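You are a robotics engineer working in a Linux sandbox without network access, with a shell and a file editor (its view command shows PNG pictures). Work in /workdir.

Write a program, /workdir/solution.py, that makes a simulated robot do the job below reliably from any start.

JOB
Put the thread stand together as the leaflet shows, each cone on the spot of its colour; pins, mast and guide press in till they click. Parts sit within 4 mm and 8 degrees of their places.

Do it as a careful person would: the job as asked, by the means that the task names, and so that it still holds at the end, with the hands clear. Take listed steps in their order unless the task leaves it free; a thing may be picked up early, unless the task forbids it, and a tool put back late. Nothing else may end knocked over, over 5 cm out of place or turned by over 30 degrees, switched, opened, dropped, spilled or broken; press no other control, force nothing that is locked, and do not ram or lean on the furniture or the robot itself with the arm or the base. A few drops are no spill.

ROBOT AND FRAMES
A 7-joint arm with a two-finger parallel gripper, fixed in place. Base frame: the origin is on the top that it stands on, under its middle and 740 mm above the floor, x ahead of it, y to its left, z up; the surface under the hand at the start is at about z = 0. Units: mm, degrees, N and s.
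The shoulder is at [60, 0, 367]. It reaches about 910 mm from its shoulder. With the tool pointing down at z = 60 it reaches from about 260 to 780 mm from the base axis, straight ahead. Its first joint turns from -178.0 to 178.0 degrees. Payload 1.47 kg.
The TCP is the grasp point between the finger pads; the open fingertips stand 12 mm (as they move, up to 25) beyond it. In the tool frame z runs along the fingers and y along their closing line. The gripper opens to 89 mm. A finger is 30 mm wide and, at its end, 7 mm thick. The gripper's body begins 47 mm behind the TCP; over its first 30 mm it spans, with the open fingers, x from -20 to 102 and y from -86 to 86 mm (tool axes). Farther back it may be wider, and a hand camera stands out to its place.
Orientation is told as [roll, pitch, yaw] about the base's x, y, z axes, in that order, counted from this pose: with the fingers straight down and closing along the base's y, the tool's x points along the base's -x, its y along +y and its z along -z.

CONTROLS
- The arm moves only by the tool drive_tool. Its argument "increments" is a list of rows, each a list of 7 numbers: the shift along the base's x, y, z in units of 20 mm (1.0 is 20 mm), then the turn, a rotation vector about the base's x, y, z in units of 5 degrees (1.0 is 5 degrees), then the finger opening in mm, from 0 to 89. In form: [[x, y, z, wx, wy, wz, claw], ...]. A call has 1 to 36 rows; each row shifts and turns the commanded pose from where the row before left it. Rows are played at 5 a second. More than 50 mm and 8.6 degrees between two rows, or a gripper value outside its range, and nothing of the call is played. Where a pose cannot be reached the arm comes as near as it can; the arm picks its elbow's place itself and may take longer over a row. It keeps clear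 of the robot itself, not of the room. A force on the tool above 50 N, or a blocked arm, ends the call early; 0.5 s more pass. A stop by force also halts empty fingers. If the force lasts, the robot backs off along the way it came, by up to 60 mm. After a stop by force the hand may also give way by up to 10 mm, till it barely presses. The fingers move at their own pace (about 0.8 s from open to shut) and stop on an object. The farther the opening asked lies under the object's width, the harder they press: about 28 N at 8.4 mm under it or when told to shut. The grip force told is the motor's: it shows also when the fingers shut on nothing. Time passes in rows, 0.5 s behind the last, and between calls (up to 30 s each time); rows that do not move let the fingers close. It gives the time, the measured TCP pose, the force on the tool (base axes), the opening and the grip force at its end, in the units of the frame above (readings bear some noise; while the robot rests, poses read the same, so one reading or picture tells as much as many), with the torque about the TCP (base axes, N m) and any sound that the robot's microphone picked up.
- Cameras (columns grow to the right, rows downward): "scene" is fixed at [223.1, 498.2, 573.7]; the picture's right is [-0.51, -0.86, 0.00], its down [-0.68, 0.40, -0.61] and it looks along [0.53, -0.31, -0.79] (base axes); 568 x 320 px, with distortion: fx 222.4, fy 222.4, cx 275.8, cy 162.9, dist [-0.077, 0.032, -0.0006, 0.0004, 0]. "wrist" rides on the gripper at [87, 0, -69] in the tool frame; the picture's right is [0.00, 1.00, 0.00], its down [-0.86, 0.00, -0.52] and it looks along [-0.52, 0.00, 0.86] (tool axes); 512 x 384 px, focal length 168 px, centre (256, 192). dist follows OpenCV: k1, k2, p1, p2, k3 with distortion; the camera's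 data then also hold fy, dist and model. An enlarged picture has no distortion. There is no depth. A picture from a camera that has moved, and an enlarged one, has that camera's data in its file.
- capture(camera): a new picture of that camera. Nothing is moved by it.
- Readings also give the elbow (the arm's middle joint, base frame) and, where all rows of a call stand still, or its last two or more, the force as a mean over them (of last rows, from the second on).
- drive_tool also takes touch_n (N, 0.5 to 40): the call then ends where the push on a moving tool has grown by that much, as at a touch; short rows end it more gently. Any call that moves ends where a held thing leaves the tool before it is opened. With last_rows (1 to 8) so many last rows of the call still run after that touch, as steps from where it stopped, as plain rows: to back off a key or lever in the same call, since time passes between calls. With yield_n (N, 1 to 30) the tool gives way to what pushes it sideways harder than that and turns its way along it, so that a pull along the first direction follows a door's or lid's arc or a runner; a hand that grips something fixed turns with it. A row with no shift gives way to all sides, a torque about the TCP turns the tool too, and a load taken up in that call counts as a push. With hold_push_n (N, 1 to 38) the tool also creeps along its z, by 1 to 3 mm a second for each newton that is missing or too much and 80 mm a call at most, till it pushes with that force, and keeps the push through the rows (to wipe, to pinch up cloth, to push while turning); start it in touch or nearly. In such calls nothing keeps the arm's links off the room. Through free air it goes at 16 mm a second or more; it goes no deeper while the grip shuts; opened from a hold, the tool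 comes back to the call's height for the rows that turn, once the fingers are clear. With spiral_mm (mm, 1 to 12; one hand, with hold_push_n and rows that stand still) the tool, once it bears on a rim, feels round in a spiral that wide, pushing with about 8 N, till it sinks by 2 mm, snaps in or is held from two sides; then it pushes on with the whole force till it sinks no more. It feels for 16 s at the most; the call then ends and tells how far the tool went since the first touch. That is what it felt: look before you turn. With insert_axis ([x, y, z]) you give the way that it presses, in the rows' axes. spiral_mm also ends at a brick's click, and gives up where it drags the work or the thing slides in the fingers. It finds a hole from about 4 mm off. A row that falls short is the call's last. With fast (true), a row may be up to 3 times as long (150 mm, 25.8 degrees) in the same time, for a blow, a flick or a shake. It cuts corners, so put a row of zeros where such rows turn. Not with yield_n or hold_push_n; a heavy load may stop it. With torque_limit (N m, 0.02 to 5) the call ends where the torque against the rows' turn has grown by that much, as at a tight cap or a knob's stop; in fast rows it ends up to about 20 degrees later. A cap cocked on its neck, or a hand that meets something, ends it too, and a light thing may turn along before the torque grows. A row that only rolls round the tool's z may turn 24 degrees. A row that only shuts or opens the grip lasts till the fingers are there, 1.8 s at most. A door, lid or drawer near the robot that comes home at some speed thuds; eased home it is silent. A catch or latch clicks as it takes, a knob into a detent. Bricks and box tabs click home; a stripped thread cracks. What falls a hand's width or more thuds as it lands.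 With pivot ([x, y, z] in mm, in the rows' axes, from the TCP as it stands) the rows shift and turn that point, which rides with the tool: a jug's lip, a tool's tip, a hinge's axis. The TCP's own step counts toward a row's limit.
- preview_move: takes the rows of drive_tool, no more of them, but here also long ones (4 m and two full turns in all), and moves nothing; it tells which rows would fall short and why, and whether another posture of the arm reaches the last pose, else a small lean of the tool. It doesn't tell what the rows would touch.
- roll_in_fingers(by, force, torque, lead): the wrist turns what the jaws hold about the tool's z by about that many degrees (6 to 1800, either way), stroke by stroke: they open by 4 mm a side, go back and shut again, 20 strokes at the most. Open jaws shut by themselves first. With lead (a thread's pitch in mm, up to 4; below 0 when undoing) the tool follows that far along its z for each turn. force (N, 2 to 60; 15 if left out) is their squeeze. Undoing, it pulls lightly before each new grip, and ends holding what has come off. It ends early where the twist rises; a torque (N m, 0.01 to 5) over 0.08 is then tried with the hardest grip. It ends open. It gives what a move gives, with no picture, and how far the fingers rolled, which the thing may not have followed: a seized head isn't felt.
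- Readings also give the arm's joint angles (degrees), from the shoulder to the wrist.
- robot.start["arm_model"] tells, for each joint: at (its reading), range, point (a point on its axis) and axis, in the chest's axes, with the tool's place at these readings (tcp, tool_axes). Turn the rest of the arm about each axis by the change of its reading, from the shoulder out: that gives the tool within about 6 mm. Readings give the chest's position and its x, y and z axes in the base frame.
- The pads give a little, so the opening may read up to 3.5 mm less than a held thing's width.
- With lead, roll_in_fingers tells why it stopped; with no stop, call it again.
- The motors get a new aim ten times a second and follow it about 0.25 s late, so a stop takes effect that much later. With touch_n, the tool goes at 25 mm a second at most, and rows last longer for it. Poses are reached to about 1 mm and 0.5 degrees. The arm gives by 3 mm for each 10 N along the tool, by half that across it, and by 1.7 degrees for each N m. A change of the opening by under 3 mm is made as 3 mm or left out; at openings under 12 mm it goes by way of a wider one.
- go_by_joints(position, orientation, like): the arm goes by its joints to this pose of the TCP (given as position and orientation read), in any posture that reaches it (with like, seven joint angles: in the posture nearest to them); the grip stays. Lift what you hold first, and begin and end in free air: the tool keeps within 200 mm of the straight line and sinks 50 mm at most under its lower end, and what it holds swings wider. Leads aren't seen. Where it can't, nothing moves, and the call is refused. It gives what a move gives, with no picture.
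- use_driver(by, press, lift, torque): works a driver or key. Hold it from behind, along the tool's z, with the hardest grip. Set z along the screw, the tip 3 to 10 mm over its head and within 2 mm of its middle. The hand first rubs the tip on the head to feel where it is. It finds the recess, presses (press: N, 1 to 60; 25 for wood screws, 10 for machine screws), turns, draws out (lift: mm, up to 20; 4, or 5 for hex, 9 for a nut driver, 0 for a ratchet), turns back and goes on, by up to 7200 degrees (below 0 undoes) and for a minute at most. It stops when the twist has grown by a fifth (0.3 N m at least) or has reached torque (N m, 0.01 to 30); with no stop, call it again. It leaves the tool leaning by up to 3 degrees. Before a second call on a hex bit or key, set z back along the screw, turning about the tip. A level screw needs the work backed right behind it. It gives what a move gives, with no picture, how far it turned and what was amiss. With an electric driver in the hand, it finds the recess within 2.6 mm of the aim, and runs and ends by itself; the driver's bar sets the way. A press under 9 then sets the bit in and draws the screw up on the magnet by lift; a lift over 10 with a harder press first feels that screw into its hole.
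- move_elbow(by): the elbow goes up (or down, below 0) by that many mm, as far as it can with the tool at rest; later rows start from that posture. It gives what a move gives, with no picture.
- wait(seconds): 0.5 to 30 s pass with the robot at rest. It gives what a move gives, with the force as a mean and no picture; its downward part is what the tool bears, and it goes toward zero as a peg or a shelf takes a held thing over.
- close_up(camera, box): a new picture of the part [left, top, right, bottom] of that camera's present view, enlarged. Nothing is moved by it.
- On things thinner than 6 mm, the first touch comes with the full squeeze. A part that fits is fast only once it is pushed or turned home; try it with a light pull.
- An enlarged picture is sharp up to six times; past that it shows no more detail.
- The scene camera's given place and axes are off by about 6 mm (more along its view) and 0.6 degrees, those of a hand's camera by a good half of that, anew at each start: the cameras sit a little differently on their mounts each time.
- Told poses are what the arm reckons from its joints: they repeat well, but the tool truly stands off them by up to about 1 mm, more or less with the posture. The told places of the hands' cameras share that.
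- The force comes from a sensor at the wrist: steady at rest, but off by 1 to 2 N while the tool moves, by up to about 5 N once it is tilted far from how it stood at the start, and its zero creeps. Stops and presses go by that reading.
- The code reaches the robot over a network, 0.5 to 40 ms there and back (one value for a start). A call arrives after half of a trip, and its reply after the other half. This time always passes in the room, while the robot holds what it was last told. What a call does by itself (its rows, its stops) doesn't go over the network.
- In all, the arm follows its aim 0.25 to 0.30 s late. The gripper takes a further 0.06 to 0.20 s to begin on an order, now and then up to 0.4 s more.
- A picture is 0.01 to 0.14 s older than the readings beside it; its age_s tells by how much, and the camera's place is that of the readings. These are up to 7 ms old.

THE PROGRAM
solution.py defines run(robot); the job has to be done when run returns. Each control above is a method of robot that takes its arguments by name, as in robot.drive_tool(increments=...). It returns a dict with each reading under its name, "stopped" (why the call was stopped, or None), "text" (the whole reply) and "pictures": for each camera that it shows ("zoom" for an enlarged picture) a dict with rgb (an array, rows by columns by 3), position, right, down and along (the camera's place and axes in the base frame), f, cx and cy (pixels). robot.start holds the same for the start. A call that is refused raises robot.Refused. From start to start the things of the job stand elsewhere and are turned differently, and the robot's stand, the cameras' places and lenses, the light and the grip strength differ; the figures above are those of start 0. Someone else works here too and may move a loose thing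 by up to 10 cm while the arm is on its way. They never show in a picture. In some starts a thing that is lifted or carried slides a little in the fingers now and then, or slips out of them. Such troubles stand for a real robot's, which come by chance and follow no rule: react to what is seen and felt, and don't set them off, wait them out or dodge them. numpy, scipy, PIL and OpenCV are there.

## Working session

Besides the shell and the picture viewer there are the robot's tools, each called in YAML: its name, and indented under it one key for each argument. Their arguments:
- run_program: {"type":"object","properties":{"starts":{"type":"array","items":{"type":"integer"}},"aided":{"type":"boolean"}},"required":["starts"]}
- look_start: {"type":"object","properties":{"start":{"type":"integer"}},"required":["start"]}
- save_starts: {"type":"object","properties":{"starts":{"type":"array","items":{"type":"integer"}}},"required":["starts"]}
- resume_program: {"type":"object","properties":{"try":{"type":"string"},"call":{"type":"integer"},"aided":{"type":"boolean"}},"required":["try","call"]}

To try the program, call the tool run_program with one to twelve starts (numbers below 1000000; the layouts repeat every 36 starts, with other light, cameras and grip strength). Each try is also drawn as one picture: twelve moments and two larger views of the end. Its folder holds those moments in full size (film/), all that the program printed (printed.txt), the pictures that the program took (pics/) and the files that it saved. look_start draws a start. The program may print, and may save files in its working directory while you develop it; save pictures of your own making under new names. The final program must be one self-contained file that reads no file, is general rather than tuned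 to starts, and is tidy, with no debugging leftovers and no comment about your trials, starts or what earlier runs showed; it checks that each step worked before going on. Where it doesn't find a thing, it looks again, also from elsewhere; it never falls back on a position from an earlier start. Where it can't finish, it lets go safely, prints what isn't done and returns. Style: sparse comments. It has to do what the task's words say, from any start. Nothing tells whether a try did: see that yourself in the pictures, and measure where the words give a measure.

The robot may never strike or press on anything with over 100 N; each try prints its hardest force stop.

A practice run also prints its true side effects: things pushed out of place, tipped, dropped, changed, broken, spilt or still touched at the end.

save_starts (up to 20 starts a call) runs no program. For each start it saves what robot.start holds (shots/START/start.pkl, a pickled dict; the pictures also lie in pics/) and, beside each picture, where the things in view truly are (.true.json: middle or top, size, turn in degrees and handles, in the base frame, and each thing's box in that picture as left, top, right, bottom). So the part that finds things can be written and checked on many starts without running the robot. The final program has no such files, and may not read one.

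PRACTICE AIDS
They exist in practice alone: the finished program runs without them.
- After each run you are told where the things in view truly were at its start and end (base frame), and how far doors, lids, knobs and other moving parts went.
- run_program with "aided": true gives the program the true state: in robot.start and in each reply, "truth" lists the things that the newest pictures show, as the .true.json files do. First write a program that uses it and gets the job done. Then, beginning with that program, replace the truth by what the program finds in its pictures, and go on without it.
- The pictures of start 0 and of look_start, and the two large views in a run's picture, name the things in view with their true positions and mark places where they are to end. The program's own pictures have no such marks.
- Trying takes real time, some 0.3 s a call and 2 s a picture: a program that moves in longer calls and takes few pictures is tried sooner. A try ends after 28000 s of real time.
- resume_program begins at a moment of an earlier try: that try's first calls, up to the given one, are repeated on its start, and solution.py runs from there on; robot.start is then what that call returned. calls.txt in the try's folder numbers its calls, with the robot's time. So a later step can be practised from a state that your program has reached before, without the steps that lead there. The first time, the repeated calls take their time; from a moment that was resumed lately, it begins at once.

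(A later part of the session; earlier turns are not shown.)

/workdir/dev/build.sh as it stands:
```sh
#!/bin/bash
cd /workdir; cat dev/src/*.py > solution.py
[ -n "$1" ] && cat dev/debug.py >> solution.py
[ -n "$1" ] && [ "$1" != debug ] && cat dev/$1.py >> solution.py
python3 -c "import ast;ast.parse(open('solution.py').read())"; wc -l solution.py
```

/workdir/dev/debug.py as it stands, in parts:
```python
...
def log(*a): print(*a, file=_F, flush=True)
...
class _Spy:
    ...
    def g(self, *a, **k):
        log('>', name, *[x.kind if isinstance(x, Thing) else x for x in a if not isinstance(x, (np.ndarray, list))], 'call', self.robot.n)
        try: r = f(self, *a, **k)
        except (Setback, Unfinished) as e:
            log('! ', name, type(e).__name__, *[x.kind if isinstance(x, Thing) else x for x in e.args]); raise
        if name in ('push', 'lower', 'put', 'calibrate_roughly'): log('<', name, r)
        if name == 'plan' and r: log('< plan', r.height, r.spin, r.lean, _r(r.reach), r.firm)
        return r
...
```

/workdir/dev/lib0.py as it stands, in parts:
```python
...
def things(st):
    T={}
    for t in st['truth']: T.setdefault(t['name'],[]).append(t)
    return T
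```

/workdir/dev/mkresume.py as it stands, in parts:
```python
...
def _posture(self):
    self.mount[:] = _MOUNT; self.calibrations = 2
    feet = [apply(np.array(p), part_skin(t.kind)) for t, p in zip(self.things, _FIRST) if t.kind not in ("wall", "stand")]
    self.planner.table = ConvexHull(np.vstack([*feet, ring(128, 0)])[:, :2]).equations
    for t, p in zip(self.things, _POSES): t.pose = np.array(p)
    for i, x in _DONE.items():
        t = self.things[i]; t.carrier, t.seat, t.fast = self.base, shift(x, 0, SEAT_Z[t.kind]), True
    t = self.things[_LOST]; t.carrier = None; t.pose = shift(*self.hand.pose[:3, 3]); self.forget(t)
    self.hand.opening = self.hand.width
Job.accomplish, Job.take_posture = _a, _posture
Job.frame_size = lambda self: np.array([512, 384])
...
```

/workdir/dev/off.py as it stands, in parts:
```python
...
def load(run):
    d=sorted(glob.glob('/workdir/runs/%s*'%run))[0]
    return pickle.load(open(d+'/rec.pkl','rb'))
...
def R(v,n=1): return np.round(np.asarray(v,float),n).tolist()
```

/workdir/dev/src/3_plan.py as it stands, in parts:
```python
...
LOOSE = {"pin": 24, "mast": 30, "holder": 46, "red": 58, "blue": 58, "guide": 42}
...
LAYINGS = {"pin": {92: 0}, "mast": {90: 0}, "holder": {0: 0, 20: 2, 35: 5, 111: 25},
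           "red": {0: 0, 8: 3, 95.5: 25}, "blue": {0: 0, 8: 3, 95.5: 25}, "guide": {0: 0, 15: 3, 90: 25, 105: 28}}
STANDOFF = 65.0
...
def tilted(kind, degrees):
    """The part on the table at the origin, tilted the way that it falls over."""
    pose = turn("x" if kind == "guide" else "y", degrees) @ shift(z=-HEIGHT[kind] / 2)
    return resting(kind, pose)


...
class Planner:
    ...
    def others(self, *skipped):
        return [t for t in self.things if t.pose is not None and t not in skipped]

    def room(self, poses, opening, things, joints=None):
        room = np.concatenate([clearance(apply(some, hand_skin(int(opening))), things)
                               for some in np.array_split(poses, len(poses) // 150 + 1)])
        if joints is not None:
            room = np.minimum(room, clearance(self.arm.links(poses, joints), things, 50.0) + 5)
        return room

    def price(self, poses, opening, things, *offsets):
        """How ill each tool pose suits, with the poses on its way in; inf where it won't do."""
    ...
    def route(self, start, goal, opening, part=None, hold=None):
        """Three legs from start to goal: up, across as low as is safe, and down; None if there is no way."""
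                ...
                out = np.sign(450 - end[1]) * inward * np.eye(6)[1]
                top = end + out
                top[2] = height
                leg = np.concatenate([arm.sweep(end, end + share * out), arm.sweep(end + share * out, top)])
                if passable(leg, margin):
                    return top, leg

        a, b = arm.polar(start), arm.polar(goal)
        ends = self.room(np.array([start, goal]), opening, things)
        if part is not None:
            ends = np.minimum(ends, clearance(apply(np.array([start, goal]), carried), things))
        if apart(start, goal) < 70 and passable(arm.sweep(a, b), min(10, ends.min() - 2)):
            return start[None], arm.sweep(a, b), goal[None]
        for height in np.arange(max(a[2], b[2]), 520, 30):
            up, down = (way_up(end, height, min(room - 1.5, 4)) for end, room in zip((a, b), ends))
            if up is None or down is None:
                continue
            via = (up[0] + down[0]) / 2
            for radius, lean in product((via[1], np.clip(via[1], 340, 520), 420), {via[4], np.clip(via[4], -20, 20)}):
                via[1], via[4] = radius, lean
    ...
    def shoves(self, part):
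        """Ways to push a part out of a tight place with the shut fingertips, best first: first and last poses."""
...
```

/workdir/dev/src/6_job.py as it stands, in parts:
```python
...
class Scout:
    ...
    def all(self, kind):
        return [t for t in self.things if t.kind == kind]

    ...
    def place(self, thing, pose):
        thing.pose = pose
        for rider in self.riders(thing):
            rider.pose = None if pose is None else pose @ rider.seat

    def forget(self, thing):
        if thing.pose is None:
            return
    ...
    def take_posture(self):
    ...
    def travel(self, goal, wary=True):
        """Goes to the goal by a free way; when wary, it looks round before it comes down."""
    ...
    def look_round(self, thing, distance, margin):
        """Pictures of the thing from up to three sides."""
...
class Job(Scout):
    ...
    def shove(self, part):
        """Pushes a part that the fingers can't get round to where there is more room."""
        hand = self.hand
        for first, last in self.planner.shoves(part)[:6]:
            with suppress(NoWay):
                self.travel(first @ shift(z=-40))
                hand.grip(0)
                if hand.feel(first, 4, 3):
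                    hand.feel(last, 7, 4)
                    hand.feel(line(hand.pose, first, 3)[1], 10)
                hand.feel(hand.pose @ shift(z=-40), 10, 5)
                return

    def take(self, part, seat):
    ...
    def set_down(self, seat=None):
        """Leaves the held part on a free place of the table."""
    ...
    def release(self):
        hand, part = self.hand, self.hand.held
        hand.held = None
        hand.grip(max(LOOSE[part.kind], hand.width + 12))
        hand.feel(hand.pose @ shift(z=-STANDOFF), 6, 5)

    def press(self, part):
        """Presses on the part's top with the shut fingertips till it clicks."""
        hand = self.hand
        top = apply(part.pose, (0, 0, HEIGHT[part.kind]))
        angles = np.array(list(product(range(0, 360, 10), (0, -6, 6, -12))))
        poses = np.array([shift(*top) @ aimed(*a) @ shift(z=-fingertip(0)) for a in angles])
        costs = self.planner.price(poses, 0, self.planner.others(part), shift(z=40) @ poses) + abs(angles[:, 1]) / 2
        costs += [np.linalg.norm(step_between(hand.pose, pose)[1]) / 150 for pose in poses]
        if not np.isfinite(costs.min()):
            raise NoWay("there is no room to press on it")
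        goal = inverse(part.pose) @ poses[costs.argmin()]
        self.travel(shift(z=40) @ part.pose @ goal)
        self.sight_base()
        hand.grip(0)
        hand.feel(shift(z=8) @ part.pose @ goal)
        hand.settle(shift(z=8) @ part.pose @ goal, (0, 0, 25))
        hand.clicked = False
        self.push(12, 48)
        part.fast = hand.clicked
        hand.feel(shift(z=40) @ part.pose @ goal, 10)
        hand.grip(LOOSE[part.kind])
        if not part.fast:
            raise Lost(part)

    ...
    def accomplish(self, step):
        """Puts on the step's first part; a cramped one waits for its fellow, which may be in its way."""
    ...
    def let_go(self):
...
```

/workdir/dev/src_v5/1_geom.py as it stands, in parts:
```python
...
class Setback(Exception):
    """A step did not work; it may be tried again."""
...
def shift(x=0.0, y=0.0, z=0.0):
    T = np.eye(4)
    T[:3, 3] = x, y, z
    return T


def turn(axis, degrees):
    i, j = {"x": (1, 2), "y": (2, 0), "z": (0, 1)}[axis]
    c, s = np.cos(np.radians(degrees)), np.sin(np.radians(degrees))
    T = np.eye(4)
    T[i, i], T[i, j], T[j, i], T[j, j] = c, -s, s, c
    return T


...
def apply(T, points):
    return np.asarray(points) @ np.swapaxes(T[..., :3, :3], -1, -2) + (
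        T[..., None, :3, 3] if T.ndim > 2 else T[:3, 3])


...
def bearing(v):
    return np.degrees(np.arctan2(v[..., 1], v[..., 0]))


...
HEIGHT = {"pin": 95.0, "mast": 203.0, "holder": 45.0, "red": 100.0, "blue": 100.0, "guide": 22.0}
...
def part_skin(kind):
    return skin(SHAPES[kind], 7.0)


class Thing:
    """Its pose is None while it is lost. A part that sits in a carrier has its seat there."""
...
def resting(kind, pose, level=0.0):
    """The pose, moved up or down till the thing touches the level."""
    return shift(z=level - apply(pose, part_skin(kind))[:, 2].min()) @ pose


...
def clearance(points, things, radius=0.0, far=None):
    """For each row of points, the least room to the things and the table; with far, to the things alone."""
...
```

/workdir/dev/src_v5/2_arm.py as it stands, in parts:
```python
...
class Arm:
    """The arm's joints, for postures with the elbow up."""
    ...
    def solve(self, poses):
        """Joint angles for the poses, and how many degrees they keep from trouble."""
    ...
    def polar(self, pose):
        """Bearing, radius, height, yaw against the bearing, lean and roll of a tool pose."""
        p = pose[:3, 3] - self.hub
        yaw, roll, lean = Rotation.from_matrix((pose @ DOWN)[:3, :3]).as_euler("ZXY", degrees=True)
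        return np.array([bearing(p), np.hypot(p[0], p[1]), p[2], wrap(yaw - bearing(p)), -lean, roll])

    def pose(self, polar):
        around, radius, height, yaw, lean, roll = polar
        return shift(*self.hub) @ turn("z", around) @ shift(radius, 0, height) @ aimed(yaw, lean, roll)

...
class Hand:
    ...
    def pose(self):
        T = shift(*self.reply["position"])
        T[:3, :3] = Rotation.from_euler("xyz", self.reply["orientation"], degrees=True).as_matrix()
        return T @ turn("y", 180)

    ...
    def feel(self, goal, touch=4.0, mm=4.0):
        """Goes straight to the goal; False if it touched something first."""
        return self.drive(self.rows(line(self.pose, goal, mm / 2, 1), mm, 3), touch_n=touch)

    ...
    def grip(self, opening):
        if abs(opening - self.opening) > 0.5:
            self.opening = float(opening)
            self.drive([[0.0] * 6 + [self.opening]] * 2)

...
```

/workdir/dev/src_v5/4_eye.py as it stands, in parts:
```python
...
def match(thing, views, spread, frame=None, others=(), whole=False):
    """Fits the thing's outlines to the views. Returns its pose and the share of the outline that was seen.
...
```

```bash
cd /workdir; grep -v aud runs/029_start126/log.txt | awk '/seen 0.[4-9]|^[<>!]|^   #/' | cut -c1-175 | sed -n '1,60p' | grep -v 'go_by' | head -40; head -8 runs/028_start126/log.txt | cut -c1-150
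```

```text
> forget holder call 0
> survey 340 380 90 call 0
   #2 drive 3 [341.4, -43.6, 380.1] F [0.4, -0.1, -0.9] w 29.6 0.1 heard: thud
   #3 drive 18 [360.8, -159.6, 379.7] F [-0.4, 0.3, 0.5] w 29.6 0.0 
   #11 drive 5 [400.3, 1.0, 380.1] F [-0.2, 0.1, -0.3] w 29.6 0.1 
   #18 drive 5 [360.2, 158.1, 380.3] F [0.1, 0.0, 0.0] w 29.6 0.1 
   #20 drive [-0.2, 2.0, 0.0] [360.6, 159.1, 380.1] F [0.1, 0.0, -0.3] w 29.6 0.0 
> identify holder False call 25
> examine holder call 25
   #27 drive 8 [322.2, 52.8, 380.7] F [-0.3, -0.4, 0.2] w 29.6 0.0 
   #29 drive 7 [323.4, 53.1, 142.2] F [-0.5, -0.3, 0.1] w 29.6 0.1 
   #33 drive 3 [323.1, 53.3, 231.5] F [-0.5, -0.6, 0.0] w 29.6 0.1 
   #34 drive 35 [322.8, 52.8, 232.6] F [-0.7, -0.2, 0.1] w 29.6 0.0 
   #35 drive 3 [322.5, 53.3, 140.6] F [-0.7, -0.3, 0.6] w 29.6 0.0 
   #39 drive 3 [323.1, 53.3, 217.6] F [-0.6, -0.4, 0.4] w 29.6 0.0 
   #40 drive 11 [322.0, -5.3, 215.2] F [-0.6, 0.0, -0.2] w 29.6 0.1 
   #41 drive 2 [322.9, -4.7, 157.1] F [-0.4, 0.0, 0.2] w 29.6 0.0 
 fit v14 n3 holder seen 0.62 at [331.4, 1.6, 41.6] tilt 112 moved [0.4, -6.1, 0.2] [-12.5, -2.4, -13.4] err [0.4, 0.6, -0.4] tilt 112 dyaw 
 fit v14 n3 holder seen 0.61 at [331.5, 1.6, 41.5] tilt 112 moved [0.0, -0.0, -0.0] [-0.0, -0.0, -0.1] err [0.5, 0.6, -0.5] tilt 112 dyaw 
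 fit v14 n3 holder seen 0.62 at [331.5, 1.6, 41.5] tilt 112 moved [-0.5, -3.4, 0.2] [-11.6, 3.2, 0.3] err [0.5, 0.6, -0.5] tilt 112 dyaw 
 fit v14 n3 holder seen 0.62 at [331.5, 1.5, 41.5] tilt 112 moved [0.0, -0.0, -0.0] [-0.0, 0.0, -0.0] err [0.5, 0.5, -0.5] tilt 112 dyaw 
 fit v14 n3 holder seen 0.44 at [332.2, 2.1, 39.1] tilt 115 moved [0.9, -2.9, -6.1] [3.8, -7.0, -12.1] err [1.2, 1.1, -2.9] tilt 112 dyaw 
 fit v14 n3 holder seen 0.62 at [331.5, 1.6, 41.5] tilt 112 moved [-0.5, -1.1, 1.2] [3.1, -0.5, 0.6] err [0.5, 0.6, -0.5] tilt 112 dyaw 
 fit v14 n3 holder seen 0.61 at [331.6, 1.5, 41.5] tilt 112 moved [-0.8, -4.3, -4.8] [7.7, -1.9, 0.2] err [0.6, 0.5, -0.5] tilt 112 dyaw 
 fit v14 n3 holder seen 0.61 at [331.6, 1.5, 41.5] tilt 112 moved [0.0, -0.0, -0.0] [0.0, -0.0, 0.0] err [0.6, 0.5, -0.5] tilt 112 dyaw 
> install holder call 43
> take holder call 43
   #44 drive 2 [322.6, -4.1, 157.2] F [-0.2, -0.1, 0.1] w 59.5 0.0 
> plan holder call 44
< plan 34 350 60 20.8 False
   #47 drive 4 [322.6, -4.4, 277.0] F [-0.4, -0.1, 0.4] w 59.5 0.0 
   #48 drive 36 [331.4, 77.1, 277.1] F [-0.6, -0.7, 0.2] w 59.5 0.1 
   #49 drive 2 [331.1, 82.1, 277.4] F [-0.7, -1.2, 0.4] w 59.5 0.1 
   #52 drive 6 [329.3, 81.2, 86.5] F [-0.7, -0.8, 0.7] w 59.5 0.0 
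 fit v16 n1 holder seen 0.56 at [331.3, -2.0, 41.5] tilt 112 moved [-0.1, -3.6, 0.0] [-0.0, 0.0, 0.4] err [0.3, -3.0, -0.5] tilt 112 dyaw 
   #55 drive 7 [331.9, 51.3, 67.4] F [-0.5, -0.8, 0.3] w 59.5 0.0 
   #58 drive 7 [333.2, 26.3, 48.4] F [-0.7, -0.8, 0.6] w 59.5 0.1 
   #59 drive 2 [331.2, 27.2, 48.8] F [-4.8, 1.4, 1.6] w 31.2 28.0 
   #60 drive 4 [333.3, 26.2, 68.8] F [-0.8, -1.0, 0.2] w 31.2 28.2 
> set_down call 60
> forget holder call 0
> survey 340 380 90 call 0
   #2 drive 3 [347.8, 7.5, 380.5] F [0.3, -0.1, -0.6] w 0.0 22.5 
   #3 drive 31 [360.5, 158.8, 379.5] F [0.1, -0.1, -0.3] w 0.0 22.6 
   #10 drive 5 [399.5, 1.5, 380.0] F [-0.2, 0.4, -0.1] w 0.0 21.9 
   #11 go_by 0 [399.3, 2.0, 379.8] F [-0.2, -0.1, -0.1] w 0.0 22.8 
   #12 drive [0.7, -2.0, 0.2] [400.1, -0.3, 380.0] F [-0.5, 0.0, -0.2] w 0.0 22.9 
   #19 drive 5 [360.5, -159.5, 380.4] F [-0.2, 0.1, 0.1] w 0.0 22.2 
```

```bash
cd /workdir
python3 - <<'E'
f='dev/mkresume.py'; s=open(f).read()
s=s.replace("    self.hand.opening = self.hand.width\n","    self.hand.opening = 0.0\n")
s=s.replace("t.pose = shift(*self.hand.pose[:3, 3])","t.pose = shift(*self.base.middle)")
open(f,'w').write(s)
E
sed -n 320,326p runs/027_start126/calls.txt | tr '\n' ';'; python3 dev/mkresume.py 027_start126 317 10 '{7:64,8:-64,9:0}' >/dev/null; dev/build.sh resume
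```

```text
320 319.9 s drive_tool;321 320.9 s wait;322 321.0 s close_up;323 321.0 s close_up;324 321.1 s close_up;325 321.1 s close_up;326 321.2 s preview_move;1892 solution.py
```

resume_program:
  try: "027_start126"
  call: 321
  aided: true

```text
start 126: the program ran to its end; ended at 819 s after 499 calls; force stops 0; side effects: none; picture: runs/030_start126/film.png
truly, at the start (base frame, mm): thread stand base middle [385.0, 5.0, 11.0], turned 42.0 degrees; cone holder middle [312.0, 150.0, 23.0], turned -105.0 degrees; red thread cone middle [742.0, -130.0, 50.0], turned -62.0 degrees; cone holder middle [236.0, 427.0, 23.0], turned -56.0 degrees; blue thread cone middle [431.0, 208.0, 50.0], turned -144.0 degrees; spool pin middle [284.0, 345.0, 57.0], turned -43.0 degrees; spool pin middle [328.0, 304.0, 57.0], turned -43.0 degrees; stand mast middle [372.0, 264.0, 111.0], turned -43.0 degrees; thread guide middle [546.0, 76.0, 11.0], turned 136.0 degrees; leaflet middle [586.0, 281.0, 133.0], turned -44.0 degrees; parts board middle [328.0, 304.0, 11.0], turned -43.0 degrees
truly, at the end (base frame, mm): thread stand base middle [385.0, 5.0, 11.0], turned 42.0 degrees; cone holder middle [337.0, -38.0, 44.0], turned -129.0 degrees; red thread cone middle [337.0, -37.0, 76.0], turned -58.0 degrees; cone holder middle [433.0, 48.0, 44.0], turned -115.0 degrees; blue thread cone middle [433.0, 49.0, 76.0], turned -147.0 degrees; spool pin middle [433.0, 48.0, 56.0], turned -85.0 degrees; stand mast middle [385.0, 5.0, 110.0], turned -138.0 degrees; thread guide middle [385.0, 5.0, 206.0], turned -138.0 degrees; leaflet middle [586.0, 281.0, 133.0], turned -44.0 degrees
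The thread stand is together.
```

```bash
cd /workdir; grep -v aud runs/030_start126/log.txt | awk '/seen 0.[6-9]|^[<>!]|thud/' | grep -v push | cut -c1-165 | awk '!(/^ fit/ && prev ~ /^ fit/) {print} {prev=$0}' | head -34; grep -A12 '^< plan 2 ' runs/030_start126/log.txt | grep '^   #' | tail -4 | cut -c1-120
```

```text
> forget holder call 0
> survey 340 380 90 call 0
> identify holder False call 22
> survey 340 380 90 call 22
> identify holder False call 69
> survey 470 340 90 call 69
> identify holder True call 130
> examine holder call 130
> examine holder call 146
!  examine Setback the arm did not get through
!  identify Setback the arm did not get through
> install holder call 149
> take holder call 149
> plan holder call 150
< plan 29.0 100 -30 17.0 True
> forget holder call 156
!  take Setback something has been moved
!  install Setback something has been moved
> survey 340 380 90 call 156
> identify holder False call 179
 fit v73 n4 holder seen 0.95 at [432.4, 149.2, 22.5] tilt 0 moved [-2.6, -1.8, 0.0] [0.0, 0.0, 0.0] err [-0.6, 0.2, -0.5] tilt 0 dyaw 
> install holder call 179
> take holder call 179
> plan holder call 179
< plan 26.4723222932107 130 -20 17.0 True
 fit v85 n1 holder seen 0.87 at [432.3, 150.0, 22.5] tilt 0 moved [-0.1, 0.8, 0.0] [0.0, 0.0, 0.0] err [-0.7, 1.0, -0.5] tilt 0 dyaw 
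> put call 201
 fit v88 n1 base seen 0.99 at [384.8, 5.1, 21.2] tilt 0 moved [-0.2, 0.1, -0.0] [0.0, 0.0, 0.1] err [-0.2, 0.1, 10.2] tilt 0 dyaw -0.2
> lower holder 21.2 call 211
< lower True
< put True
> release call 232
> inspect holder call 234
 fit v92 n1 base seen 0.99 at [385.1, 5.2, 21.2] tilt 0 moved [0.1, 0.0, 0.0] [0.0, 0.0, 0.0] err [0.1, 0.2, 10.2] tilt 0 dyaw -0.2
```

```bash
cd /workdir; grep '^   #' runs/030_start126/log.txt | head -2 | cut -c1-140; grep -n -B6 -A10 '^!  examine' runs/030_start126/log.txt | grep -v ' fit' | cut -c1-170; grep -c . runs/030_start126/calls.txt; head -3 runs/030_start126/calls.txt; grep -n thud runs/030_start126/log.txt | cut -c1-150
```

```text
   #2 drive 2 [360.1, 159.7, 379.6] F [-0.3, 0.2, -0.3] w 32.0 27.7 
   #9 drive 5 [400.0, -0.7, 380.2] F [0.0, 0.0, -0.5] w 32.0 27.6 
196-> examine holder call 146
197-   #148 drive [0.0, 0.0, 31.8] [462.8, 93.7, 173.8] F [-0.1, -1.0, 0.5] w 26.8 27.3 
198-   #149 drive 36 [415.3, 88.2, 173.7] F [-0.6, -0.7, 0.2] w 0.0 22.3 stopped in row 28: the held thing left the tool; the commanded pose is
199:!  examine Setback the arm did not get through
200-!  identify Setback the arm did not get through
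201-> install holder call 149
202-> take holder call 149
203-   #150 drive 2 [415.4, 88.2, 173.6] F [-0.3, -0.7, 0.0] w 60.3 0.1 
204-> plan holder call 150
205-< plan 29.0 100 -30 17.0 True
206-   #153 drive 7 [467.4, 36.7, 173.4] F [0.5, -0.6, -0.6] w 60.3 0.0 
207-   #154 go_by 0 [467.7, 36.9, 173.4] F [0.2, -0.6, -0.6] w 60.3 0.0 
208- aud v71 n1 base seen 1.00 at [384.3, 5.1, 21.2] tilt 0 moved [-0.7, 0.1, -0.0] [0.0, 0.0, 0.0] err [-0.7, 0.1, 10.2] tilt 0 dyaw -0.2
209- aud v71 n1 blue seen 0.80 at [430.9, 208.8, 50.0] tilt 0 moved [0.1, 1.4, 0.0] [0.0, 0.0, -0.1] err [-1.1, 0.8, 0.0] tilt 0 dyaw 
820
1 1.4 s drive_tool
2 2.4 s drive_tool
3 4.7 s go_by_joints
```

View /workdir/runs/030_start126/film.png

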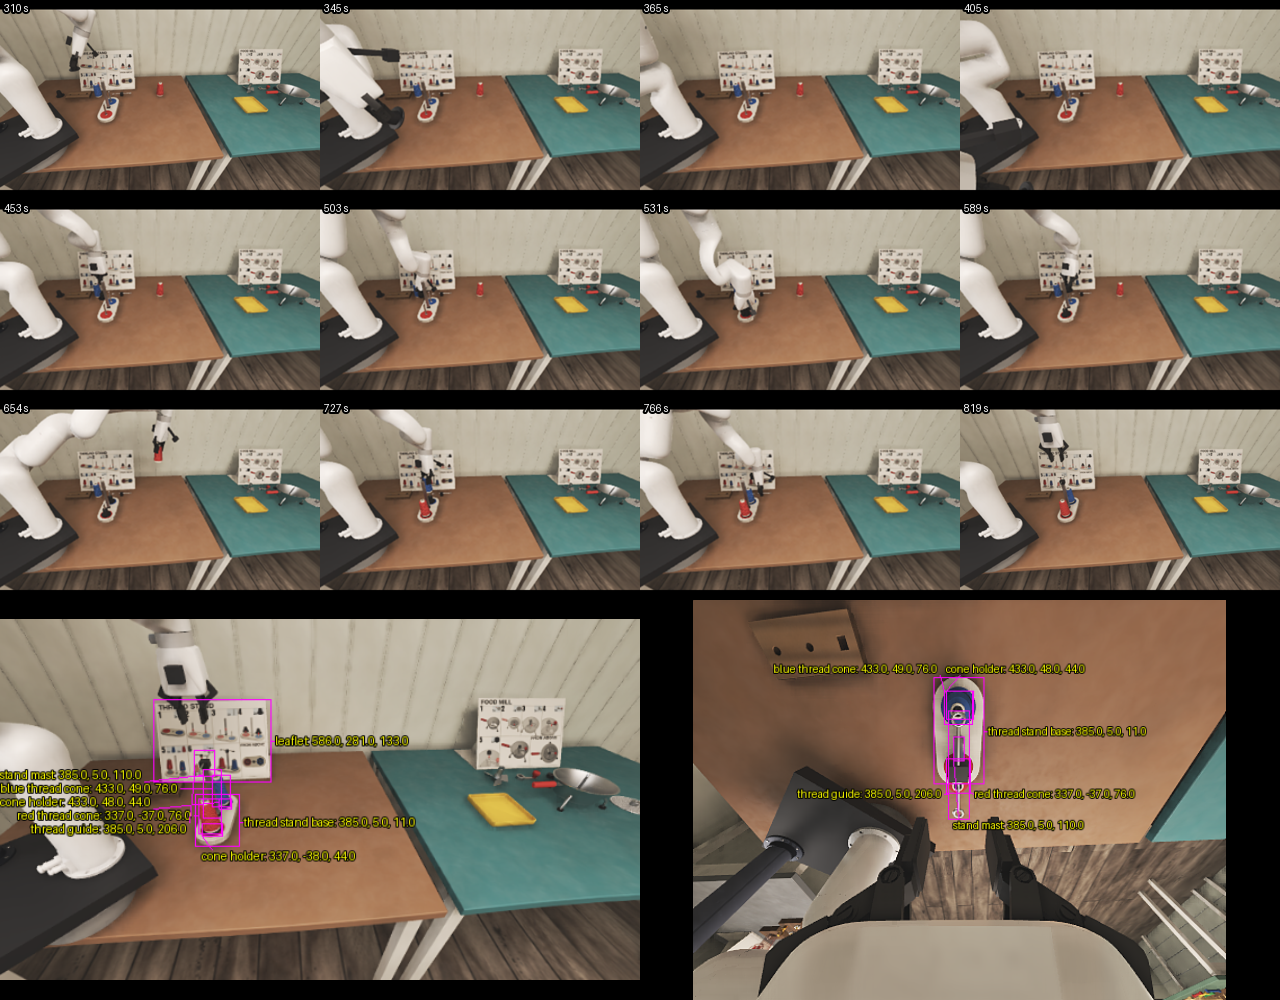

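```bash
cd /workdir
python3 - <<'E'
J='dev/src/6_job.py'; s=open(J).read()
a='''            thing.pose = pose
            views = self.look_round(thing, 100 + HEIGHT[thing.kind] / 3, 30)
            thing.pose = None
'''
assert a in s
s=s.replace(a,'''            try:
                thing.pose = pose
                views = self.look_round(thing, 100 + HEIGHT[thing.kind] / 3, 30)
            finally:
                thing.pose = None
''')
open(J,'w').write(s)
E
cat > dev/lay3.py <<'E'


# ======== practice only: each part is first laid gently against an edge (or bottom up), to exercise the picking-up of propped parts
_install, _plan, _layings, _handle, _todo, _now = Job.install, Job.plan, Planner.layings, handle, {}, []
def handle(part):
    return "flange" if _now and part.kind == "holder" and _now[0] > 125 else _handle(part)
def _p(self, part, seat):
    return _plan(self, part, shift(3000, 0, 0) if _now else seat)
def _l(self, part, hold, spots):
    if not _now: return _layings(self, part, hold, spots)
    tilt = _now[0]
    if part.kind == 'holder' and tilt in (111, 180):
        keep = LAYINGS['holder']; LAYINGS['holder'] = {tilt: 0}
        try: return _layings(self, part, hold, spots)
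        finally: LAYINGS['holder'] = keep
    if part.kind != "guide": hold = turn("z", -90 - bearing(hold[:3, 1])) @ hold
    key = (part.kind, tilt)
    if key not in _PLACES:
        if part.kind == 'guide': rests = [resting('guide', turn('y', 13) @ turn('z', z) @ tilted('guide', s * tilt)) for z in (0, 180) for s in (1, -1)]
        else: rests = [turn('z', 180 * (tilt < 90)) @ turn('z', 90 - 90 * s) @ tilted(part.kind, s * tilt) for s in (1, -1)]
        places = []
        for prop, side, x, rest in product([t for t in self.things if t.kind in ('base', 'board')], (90, -90), (-32, 32), rests):
            way = np.array([prop.pose @ shift(x, 0, 0) @ turn('z', side) @ shift(d, 0, 0) @ rest for d in np.arange(170, 20, -1.0)])
            hit = clearance(apply(way, part_skin(part.kind)) + (0, 0, 1), [prop]) < 1.0
            if hit.any():
                pose = way[hit.argmax() - 1]
                if clearance(apply(pose, part_skin(part.kind))[None], self.others(part, prop))[0] > 5: places.append(pose)
        _PLACES[key] = np.array(places)
    poses = shift(z=1) @ _PLACES[key] @ hold
    return poses, self.price(poses, LOOSE[part.kind], self.others(part), poses @ shift(z=-STANDOFF)), 50
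_PLACES = {}
def _i(self, part, offset):
    k = int(abs(self.base.was[0, 3] if self.base.was is not None else self.base.pose[0, 3]) / 7 + 0.5)
    todo = _todo.setdefault(part, {'pin': [(70, 112)[k % 2]], 'mast': [(99, 80)[k // 2 % 2]], 'holder': [[111, 143], [111, 180], [35]][k % 3],
                                   'red': [(118, 68, 50)[k % 3]], 'guide': [(0, 90)[k // 3 % 2]]}[part.kind])
    if todo:
        _now[:] = [todo.pop(0)]; log('> LAY', part.kind, _now)
        try:
            if self.hand.held is None: self.take(part, None)
            self.set_down()
        finally: _now.clear()
        raise Setback('laid')
    return _install(self, part, offset)
Job.install, Job.plan, Planner.layings = _i, _p, _l
def _run(self):
    self.take_posture()
    for kind, x in (('pin', 64), ('mast', 0), ('holder', 64), ('red', 64), ('guide', 0)):
        try: self.accomplish([(self.all(kind)[0], x)]); print(kind, 'ok', end='; ')
        except Unfinished as e:
            print(kind, 'FAILED', e, end='; '); self.let_go()
            if self.all(kind)[0].pose is None: self.things.remove(self.all(kind)[0])
Job.run = _run
E
cat > dev/laysum.sh <<'E'
#!/bin/bash
for d in /workdir/runs/$1*; do echo "== $(basename $d): $(grep -v '^$' $d/printed.txt | head -3 | cut -c1-200 | tr '\n' ' ')"
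awk '/^> LAY/{printf "\n %s%s:",$3,$4} /^> survey/{printf " S"} /^> examine/{printf " ex"} /^> shove/{printf " shove"} /^> set_down/{printf " down"} /^> press/{printf " press"} /thud/{printf " THUD"} /^!  install/{if($4!="laid")printf " [%s %s]",$3,$4} /^< plan/{printf " g(%s,%s)",int($3),$5} /^< put/{printf " put%s",substr($3,1,1)} /^> take/{if(t!="")printf " t%s",t} /^ fit.* err/{if(match($0,/\] tilt [0-9]+ dyaw/))t=substr($0,RSTART+7,RLENGTH-12)} END{print ""}' $d/log.txt | tail -n +2 | cut -c1-260; done
E
chmod +x dev/laysum.sh; dev/build.sh lay3
```

```text
1922 solution.py
```

run_program:
  starts: [2,9,16]
  aided: true

```text
start 2: the program ran to its end; ended at 1431 s after 1208 calls; force stops 0; side effects: none; picture: runs/031_start2/film.png
truly, at the start (base frame, mm): thread stand base middle [360.0, -45.0, 11.0], turned 35.0 degrees; cone holder middle [187.0, 127.0, 23.0], turned 83.0 degrees; red thread cone middle [554.0, -187.0, 50.0], turned -115.0 degrees; cone holder middle [210.0, 276.0, 23.0], turned 31.0 degrees; blue thread cone middle [569.0, -307.0, 50.0], turned 97.0 degrees; spool pin middle [293.0, 224.0, 57.0], turned -49.0 degrees; spool pin middle [332.0, 178.0, 57.0], turned -49.0 degrees; stand mast middle [371.0, 133.0, 111.0], turned -49.0 degrees; thread guide middle [435.0, -223.0, 11.0], turned 117.0 degrees
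truly, at the end (base frame, mm): thread stand base middle [360.0, -45.0, 11.0], turned 35.0 degrees; cone holder middle [187.0, 127.0, 23.0], turned 83.0 degrees; red thread cone middle [307.0, -81.0, 76.0], turned 14.0 degrees; cone holder middle [307.0, -81.0, 44.0], turned 4.0 degrees; blue thread cone middle [569.0, -307.0, 50.0], turned 97.0 degrees; spool pin middle [332.0, 178.0, 57.0], turned -49.0 degrees; stand mast middle [360.0, -45.0, 110.0], turned -145.0 degrees; thread guide middle [360.0, -45.0, 206.0], turned 34.0 degrees; leaflet middle [565.0, 169.0, 133.0], turned -45.0 degrees; parts board middle [332.0, 178.0, 11.0], turned -49.0 degrees
pin ok; mast ok; holder ok; red ok; guide ok;

start 9: the program ran to its end; ended at 514 s after 409 calls; force stops 1, the hardest at 50 N; side effects: none; picture: runs/031_start9/film.png
truly, at the start (base frame, mm): thread stand base middle [438.0, -150.0, 11.0], turned 48.0 degrees; cone holder middle [291.0, 23.0, 23.0], turned -173.0 degrees; red thread cone middle [625.0, -48.0, 50.0], turned 18.0 degrees; cone holder middle [361.0, -55.0, 23.0], turned -137.0 degrees; blue thread cone middle [499.0, 21.0, 50.0], turned 44.0 degrees; spool pin middle [364.0, 218.0, 57.0], turned -46.0 degrees; spool pin middle [406.0, 175.0, 57.0], turned -46.0 degrees; stand mast middle [448.0, 132.0, 111.0], turned -46.0 degrees; thread guide middle [630.0, -231.0, 11.0], turned -134.0 degrees; parts board middle [406.0, 175.0, 11.0], turned -46.0 degrees; leaflet middle [649.0, 159.0, 133.0], turned -46.0 degrees
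truly, at the end (base frame, mm): thread stand base middle [438.0, -150.0, 11.0], turned 48.0 degrees; cone holder middle [291.0, 23.0, 23.0], turned -173.0 degrees; red thread cone middle [625.0, -48.0, 50.0], turned 18.0 degrees; cone holder middle [361.0, -55.0, 23.0], turned -137.0 degrees; blue thread cone middle [499.0, 21.0, 50.0], turned 44.0 degrees; spool pin middle [394.0, -199.0, 56.0], turned 132.0 degrees; spool pin middle [406.0, 175.0, 57.0], turned -46.0 degrees; stand mast middle [438.0, -150.0, 110.0], turned -133.0 degrees; thread guide middle [630.0, -231.0, 11.0], turned -134.0 degrees; leaflet middle [652.0, 161.0, 133.0], turned -46.0 degrees; parts board middle [406.0, 175.0, 11.0], turned -46.0 degrees
pin ok; mast ok; holder FAILED the cone holder cannot be found; red FAILED the red cone cannot be found; guide FAILED the thread guide cannot be found;

start 16: the program ran to its end; ended at 1212 s after 1050 calls; force stops 0; side effects: none; picture: runs/031_start16/film.png
truly, at the start (base frame, mm): thread stand base middle [386.0, -2.0, 11.0], turned 50.0 degrees; cone holder middle [249.0, 143.0, 23.0], turned -42.0 degrees; red thread cone middle [618.0, -219.0, 50.0], turned -10.0 degrees; cone holder middle [252.0, 344.0, 23.0], turned 112.0 degrees; blue thread cone middle [806.0, -102.0, 50.0], turned -109.0 degrees; spool pin middle [325.0, 263.0, 57.0], turned -68.0 degrees; spool pin middle [348.0, 207.0, 57.0], turned -68.0 degrees; stand mast middle [371.0, 152.0, 111.0], turned -68.0 degrees; thread guide middle [524.0, -57.0, 11.0], turned -155.0 degrees; leaflet middle [611.0, 217.0, 133.0], turned -44.0 degrees; parts board middle [348.0, 207.0, 11.0], turned -68.0 degrees
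truly, at the end (base frame, mm): thread stand base middle [386.0, -2.0, 11.0], turned 50.0 degrees; cone holder middle [345.0, -51.0, 44.0], turned 13.0 degrees; red thread cone middle [345.0, -52.0, 76.0], turned -5.0 degrees; cone holder middle [252.0, 344.0, 23.0], turned 112.0 degrees; blue thread cone middle [806.0, -102.0, 50.0], turned -109.0 degrees; spool pin middle [348.0, 207.0, 57.0], turned -67.0 degrees; stand mast middle [386.0, -2.0, 110.0], turned 49.0 degrees; thread guide middle [386.0, -2.0, 206.0], turned -131.0 degrees; parts board middle [347.0, 207.0, 11.0], turned -67.0 degrees; leaflet middle [611.0, 217.0, 133.0], turned -44.0 degrees
solution.py:1293: UserWarning: Gimbal lock detected. Setting third angle to zero since it is not possible to uniquely determine all angles.
  self.tidy_posture()
pin ok; mast ok; holder ok; red ok; guide ok;
```

```bash
cd /workdir; dev/laysum.sh 031; n=$(grep -n 'its limit\|over 50\|force on the tool was\|stopped' runs/031_start9/log.txt | grep -v 'as much as was ask' | head -3 | cut -c1-260); echo "$n"
```

```text
== 031_start16: solution.py:1293: UserWarning: Gimbal lock detected. Setting third angle to zero since it is not possible to uniquely determine all angles.   self.tidy_posture() pin ok; mast ok; holder ok; red ok; guide ok;  
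 pin[112]: t0 g(75,90) down S ex t112 g(75,90) putT
 mast[80]: t0 g(80,60) down S ex t80 g(80,60) putT
 holder[111]: t0 g(27,-50) down S ex
 holder[180]: t111 g(2,220) down S ex t180 g(2,210) down [Setback the] S ex t111 g(27,-70) down [Setback the] S t0 g(29,-30) putT
 red[68]: t0 g(52,80) down S ex t67 g(70,80) down [Setback the] S t0 g(68,-10) putT
 guide[0]: t0 g(18,-30) down S ex t13 g(18,-30) putT
== 031_start2: pin ok; mast ok; holder ok; red ok; guide ok;  
 pin[70]: t0 g(75,-60) down S ex t70 g(75,-60) [Lost pin] S ex t13 g(57,-10) putT
 mast[99]: t1 g(105,90) down S ex t99 g(130,-80) putT
 holder[111]: t0 g(27,70) down S ex
 holder[180]: t111 g(2,130) down S ex t111 g(2,140) down [Setback the] S ex t111 g(27,-90) down [Setback the] S t0 g(29,-30) putT
 red[68]: t0 g(52,70) down S ex t68 g(52,80) down [Setback the] S t0 g(68,-10) putT
 guide[90]: t0 g(17,70) down S ex t63 g(17,50) down [Setback the] S ex t0 g(12,0) putT
== 031_start9: pin ok; mast ok; holder FAILED the cone holder cannot be found; red FAILED the red cone cannot be found; guide FAILED the thread guide cannot be found;  
 pin[112]: t0 g(75,90) down S ex t113 g(75,90) [Lost pin] S ex press
 mast[80]: t2 g(180,-90) down S ex t81 g(105,80) putT
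 holder[35]: t0 shove S S S
 red[50]: t0 shove S S S
 guide[0]: t0 shove S S S
167:   #169 drive 25 [398.6, -218.1, 165.5] F [1.6, 5.3, -1.4] w 0.0 22.9 stopped in row 25: the held thing left the tool; the commanded pose is
239:   #226 drive [-0.8, 0.5, -1.4] [393.2, -197.2, 127.7] F [-1.0, 0.3, 1.0] w 0.0 22.4 heard: snap stopped in row 1: the force on the tool passed its limit at 50 N (the 
```

View /workdir/runs/031_start9/film.png

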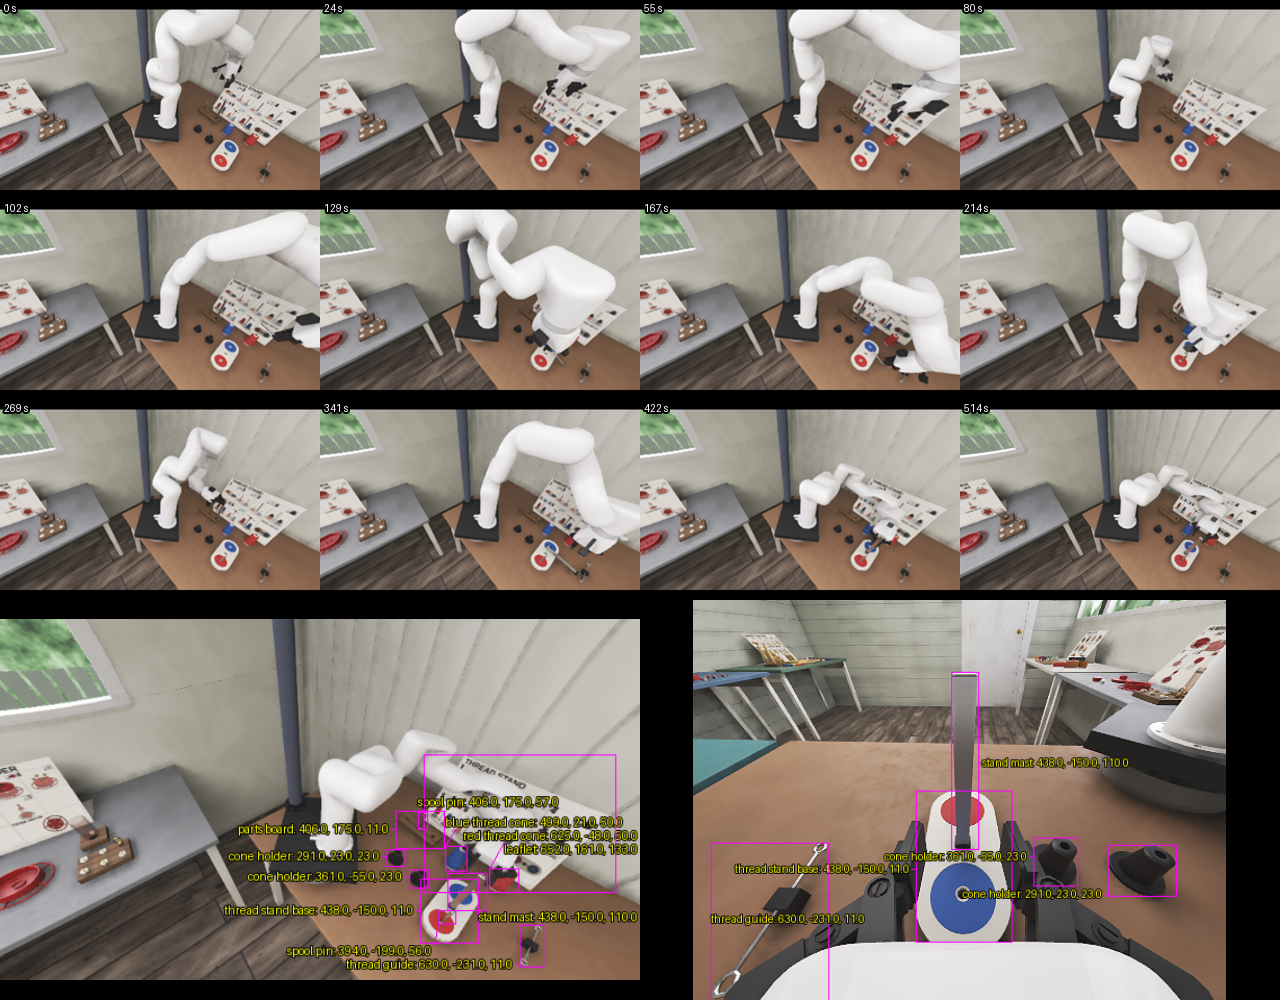

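```bash
cd /workdir; export OMP_NUM_THREADS=1 OPENBLAS_NUM_THREADS=1; n=$(grep -n '^> put' runs/031_start9/log.txt | tail -1 | cut -d: -f1); sed -n "$((n-12)),$((n+2))p" runs/031_start9/log.txt | cut -c1-150; n=$(grep -n '^> release' runs/031_start9/log.txt | tail -1 | cut -d: -f1); sed -n "$n,$((n+16))p" runs/031_start9/log.txt | cut -c1-200; cat > dev/t32.py <<'E'
exec(open('/workdir/dev/off.py').read())
rec=load('031_start9'); r=rec[-1]; start=pickle.load(open('/workdir/shots/9/start.pkl','rb'))
arm=Arm(start); things=[Thing(k,p) for k,p in r['things']]; pl=Planner(arm,things); T=r['tool']
j,s=arm.solve(T[None]); print(R(arm.polar(T)),R(j[0]),s,'room',pl.room(T[None],30,pl.others()),pl.room(T[None],30,pl.others(),j))
for up in (20,50,100,150,200,250):
    U=shift(z=up)@T; j,s=arm.solve(U[None]); print(up,R(j[0],0),R(s),R(pl.room(U[None],30,pl.others(),j)))
print(pl.route(T,arm.pose([0,340,380,90,15,0]),30) is not None)
E
python3 dev/t32.py; ls runs/031_start9 runs/031_start9/pics | head -12
```

```text
   #307 drive 7 [521.0, -175.5, 74.9] F [0.0, -0.5, 0.2] w 25.9 0.0 
 aud v101 n1 mast seen 0.76 at [519.5, -183.4, 23.2] tilt 81 moved [-0.1, -0.0, 0.0] [0.0, 0.0, 0.0] err [-0.5, -0.4, 1.2] tilt 81 dyaw 40.8
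   #310 drive 7 [518.1, -180.3, 43.1] F [0.0, -0.8, 0.0] w 26.3 0.0 
   #311 drive [0.3, 1.4, -0.2] [517.9, -177.8, 43.1] F [0.2, -0.6, 0.2] w 26.3 0.0 
   #312 drive [0.5, -1.1, -0.2] [518.4, -179.4, 42.8] F [-0.1, -0.7, -0.1] w 25.9 0.3 
   #313 drive [0.0, 0.5, 0.1] [518.5, -179.4, 43.0] F [0.0, -0.7, 0.0] w 25.9 0.1 
   #314 drive 2 [518.5, -179.4, 43.1] F [-0.2, -0.6, 0.8] w 15.8 27.7 
   #315 drive 4 [518.3, -178.6, 62.6] F [0.1, -0.7, -0.9] w 15.8 27.9 
   #317 drive 7 [518.5, -178.7, 289.9] F [0.0, -1.0, -1.0] w 15.8 27.8 
   #318 drive 36 [451.3, -139.2, 288.9] F [-1.1, -3.3, 0.3] w 15.8 28.0 
   #319 drive 6 [450.5, -135.7, 289.4] F [1.1, -1.4, 0.1] w 15.8 27.8 
   #322 drive 4 [449.9, -136.1, 168.9] F [1.2, -1.9, -0.2] w 15.8 27.5 
> put call 322
> feel_held call 322
   #323 drive 6 [466.0, -119.9, 164.7] F [0.8, -1.8, -0.3] w 15.8 28.1 
> release call 400
   #401 drive 2 [452.9, -134.3, 117.8] F [0.6, -1.7, 0.3] w 29.9 0.1 
   #402 drive 18 [495.1, -88.2, 130.6] F [0.6, -1.5, 0.3] w 30.2 0.0 
> inspect mast call 402
 fit v108 n1 base seen 1.00 at [437.4, -151.2, 21.2] tilt 0 moved [-0.2, -0.2, 0.0] [0.0, 0.0, -0.3] err [-0.6, -1.2, 10.2] tilt 0 dyaw -0.4
 fit v109 n1 mast seen 0.94 at [437.0, -151.6, 110.4] tilt 0 moved [0.0, 0.0, 0.2] [0.3, -0.2, 0.1] err [-1.0, -1.6, 0.4] tilt 0 dyaw 0.7
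> LAY holder [35]
> take holder None call 406
   #407 drive 2 [494.9, -88.1, 130.7] F [0.7, -1.8, 0.9] w 60.5 0.1 
> plan holder call 407
> shove holder call 407
!  take Lost holder
> forget holder call 407
> survey 340 380 90 call 407
> identify holder False call 407
> survey 340 380 90 call 407
> identify holder False call 407
[-11.5, 443.7, 130.3, -120.6, 77.9, 0.5] [10.4, 63.1, 0.0, 75.1, -39.9, 111.0, 154.7] [20.32816084] room [21.452148] [-0.79641724]
20 [10.0, 60.0, 0.0, 77.0, -40.0, 112.0, 154.0] [21.1] [9.3]
50 [11.0, 56.0, 0.0, 79.0, -40.0, 114.0, 153.0] [22.4] [24.4]
100 [11.0, 50.0, 0.0, 81.0, -41.0, 117.0, 150.0] [25.1] [49.5]
150 [11.0, 45.0, 0.0, 81.0, -43.0, 120.0, 147.0] [28.3] [51.1]
200 [12.0, 41.0, 0.0, 80.0, -45.0, 124.0, 143.0] [32.2] [60.0]
250 [12.0, 38.0, 0.0, 78.0, -47.0, 128.0, 138.0] [36.8] [60.0]
False
runs/031_start9:
calls.txt
film
film.png
log.txt
pics
printed.txt
rec.pkl
solution.py

runs/031_start9/pics:
000_scene.json
```

```bash
cd /workdir; export OMP_NUM_THREADS=1 OPENBLAS_NUM_THREADS=1
python3 - <<'E'
def sub(f,a,b,n=1):
    s=open(f).read(); assert s.count(a)==n,(f,a,s.count(a)); open(f,'w').write(s.replace(a,b))
P='dev/src/3_plan.py'; J='dev/src/6_job.py'
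sub(P,'''        ends = self.room(np.array([start, goal]), opening, things)
        if part is not None:
            ends = np.minimum(ends, clearance(apply(np.array([start, goal]), carried), things))
''','''        both = np.array([start, goal])
        ends = self.room(both, opening, things, arm.solve(both)[0])
        if part is not None:
            ends = np.minimum(ends, clearance(apply(both, carried), things))
        if ends[1] < 0:
            return None
''')
sub(J,'''        hand.grip(max(LOOSE[part.kind], hand.width + 12))
        hand.feel(hand.pose @ shift(z=-STANDOFF), 6, 5)
''','''        hand.grip(max(LOOSE[part.kind], hand.width + 12))
        back = np.array([hand.pose @ shift(z=-way) for way in np.linspace(30, STANDOFF, 6)])
        room = self.planner.room(back, hand.opening, self.planner.others(part), self.arm.solve(back)[0])
        hand.feel(back[(np.minimum.accumulate(room[1:]) > min(10, room[0] - 1)).sum()], 6, 5)
''')
E
python3 dev/t32.py | tail -1; n=$(grep -n 'LAY holder .180' runs/031_start2/log.txt | cut -d: -f1); tail -n +$n runs/031_start2/log.txt | grep -v aud | awk '/seen 0.[5-9]|^[<>!]|thud/' | awk '!(/^ fit/ && prev ~ /^ fit/) {print} {prev=$0}' | cut -c1-165 | sed -n 5,16p; cat dev/par.sh; cat dev/fsum.sh
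```

```text
True
 fit v146 n1 holder seen 0.63 at [530.8, -67.8, 20.4] tilt 111 moved [0.3, 0.6, 0.0] [0.0, -0.0, -0.5] err [1.8, 1.2, 0.4] tilt 111 dyaw 
> set_down call 602
> release call 609
> forget holder call 611
> survey 340 380 90 call 611
> identify holder False call 635
> examine holder call 635
 fit v163 n3 holder seen 0.99 at [288.7, -220.2, 22.3] tilt 180 moved [-1.3, -2.1, -0.4] [18.9, 5.3, -0.1]
> install holder call 661
> take holder call 661
> plan holder call 662
< plan 2 110 140 11.9 False
#!/bin/bash
# par.sh script mode : run over 36 layouts on two cores
export OMP_NUM_THREADS=1 OPENBLAS_NUM_THREADS=1
python3 $1 $2 $(seq 0 2 35) > /workdir/dev/o1.txt 2>&1 & python3 $1 $2 $(seq 1 2 35) > /workdir/dev/o2.txt 2>&1; wait; sort -n /workdir/dev/o1.txt /workdir/dev/o2.txt
#!/bin/bash
dev/par.sh dev/falltest.py $1 > dev/o3.txt; tr '|' '\n' < dev/o3.txt | grep '(' | sed -E 's/\([0-9]*\)//; s/\[.*//' | sort | uniq -c; grep -E 'STUCK|LOOP|Error' dev/o3.txt
```

```bash
cd /workdir; export OMP_NUM_THREADS=1 OPENBLAS_NUM_THREADS=1
python3 - <<'E'
def sub(f,a,b,n=1):
    s=open(f).read(); assert s.count(a)==n,(f,a,s.count(a)); open(f,'w').write(s.replace(a,b))
J='dev/src/6_job.py'
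sub(J,'min(10, room[0] - 1)','min(5, room[0] - 1)')
sub(J,'''        for first, last in self.planner.shoves(part)[:6]:
            with suppress(NoWay):
                self.travel(first @ shift(z=-40))
                hand.grip(0)
''','''        for first, last in self.planner.shoves(part)[:6]:
            with suppress(NoWay):
                hand.grip(0)
                self.travel(first @ shift(z=-40))
''')
sub(J,'''        costs = self.planner.price(poses, 0, self.planner.others(part), shift(z=40) @ poses) + abs(angles[:, 1]) / 2
''','''        things = self.planner.others(part)
        costs = np.maximum(self.planner.price(poses, 0, things), self.planner.price(shift(z=40) @ poses, hand.opening, things))
        costs += abs(angles[:, 1]) / 2
''')
E
timeout 560 dev/par.sh dev/plantest.py plain | cut -c1-150 | awk '{print}' | (head -5; echo ...; grep -ciE 'none|fail|no way|error')
```

```text
0 pi -10/57 | pi -10/57 | ma 0/165 | ho -30/29 | ho -30/29 | re -10/68 | bl -10/68 | gu 0/12 9s
1 pi -10/57 | pi -10/57 | ma 0/165 | ho -30/29 | ho -30/29 | re -10/68 | bl 0/68 | gu 0/12 9s
2 pi -10/57 | pi -10/57 | ma 0/165 | ho -30/29 | ho -30/29 | re -10/68 | bl -10/68 | gu 0/12 7s
3 pi -10/57 | pi -10/57 | ma 0/165 | ho -30/29 | ho -30/29 | re -10/68 | bl -10/68 | gu 0/12 7s
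4 pi 0/57 | pi -10/57 | ma 0/165 | ho -30/29 | ho -30/29 | re -10/68 | bl 0/68 | gu 0/12 8s
...
0
```

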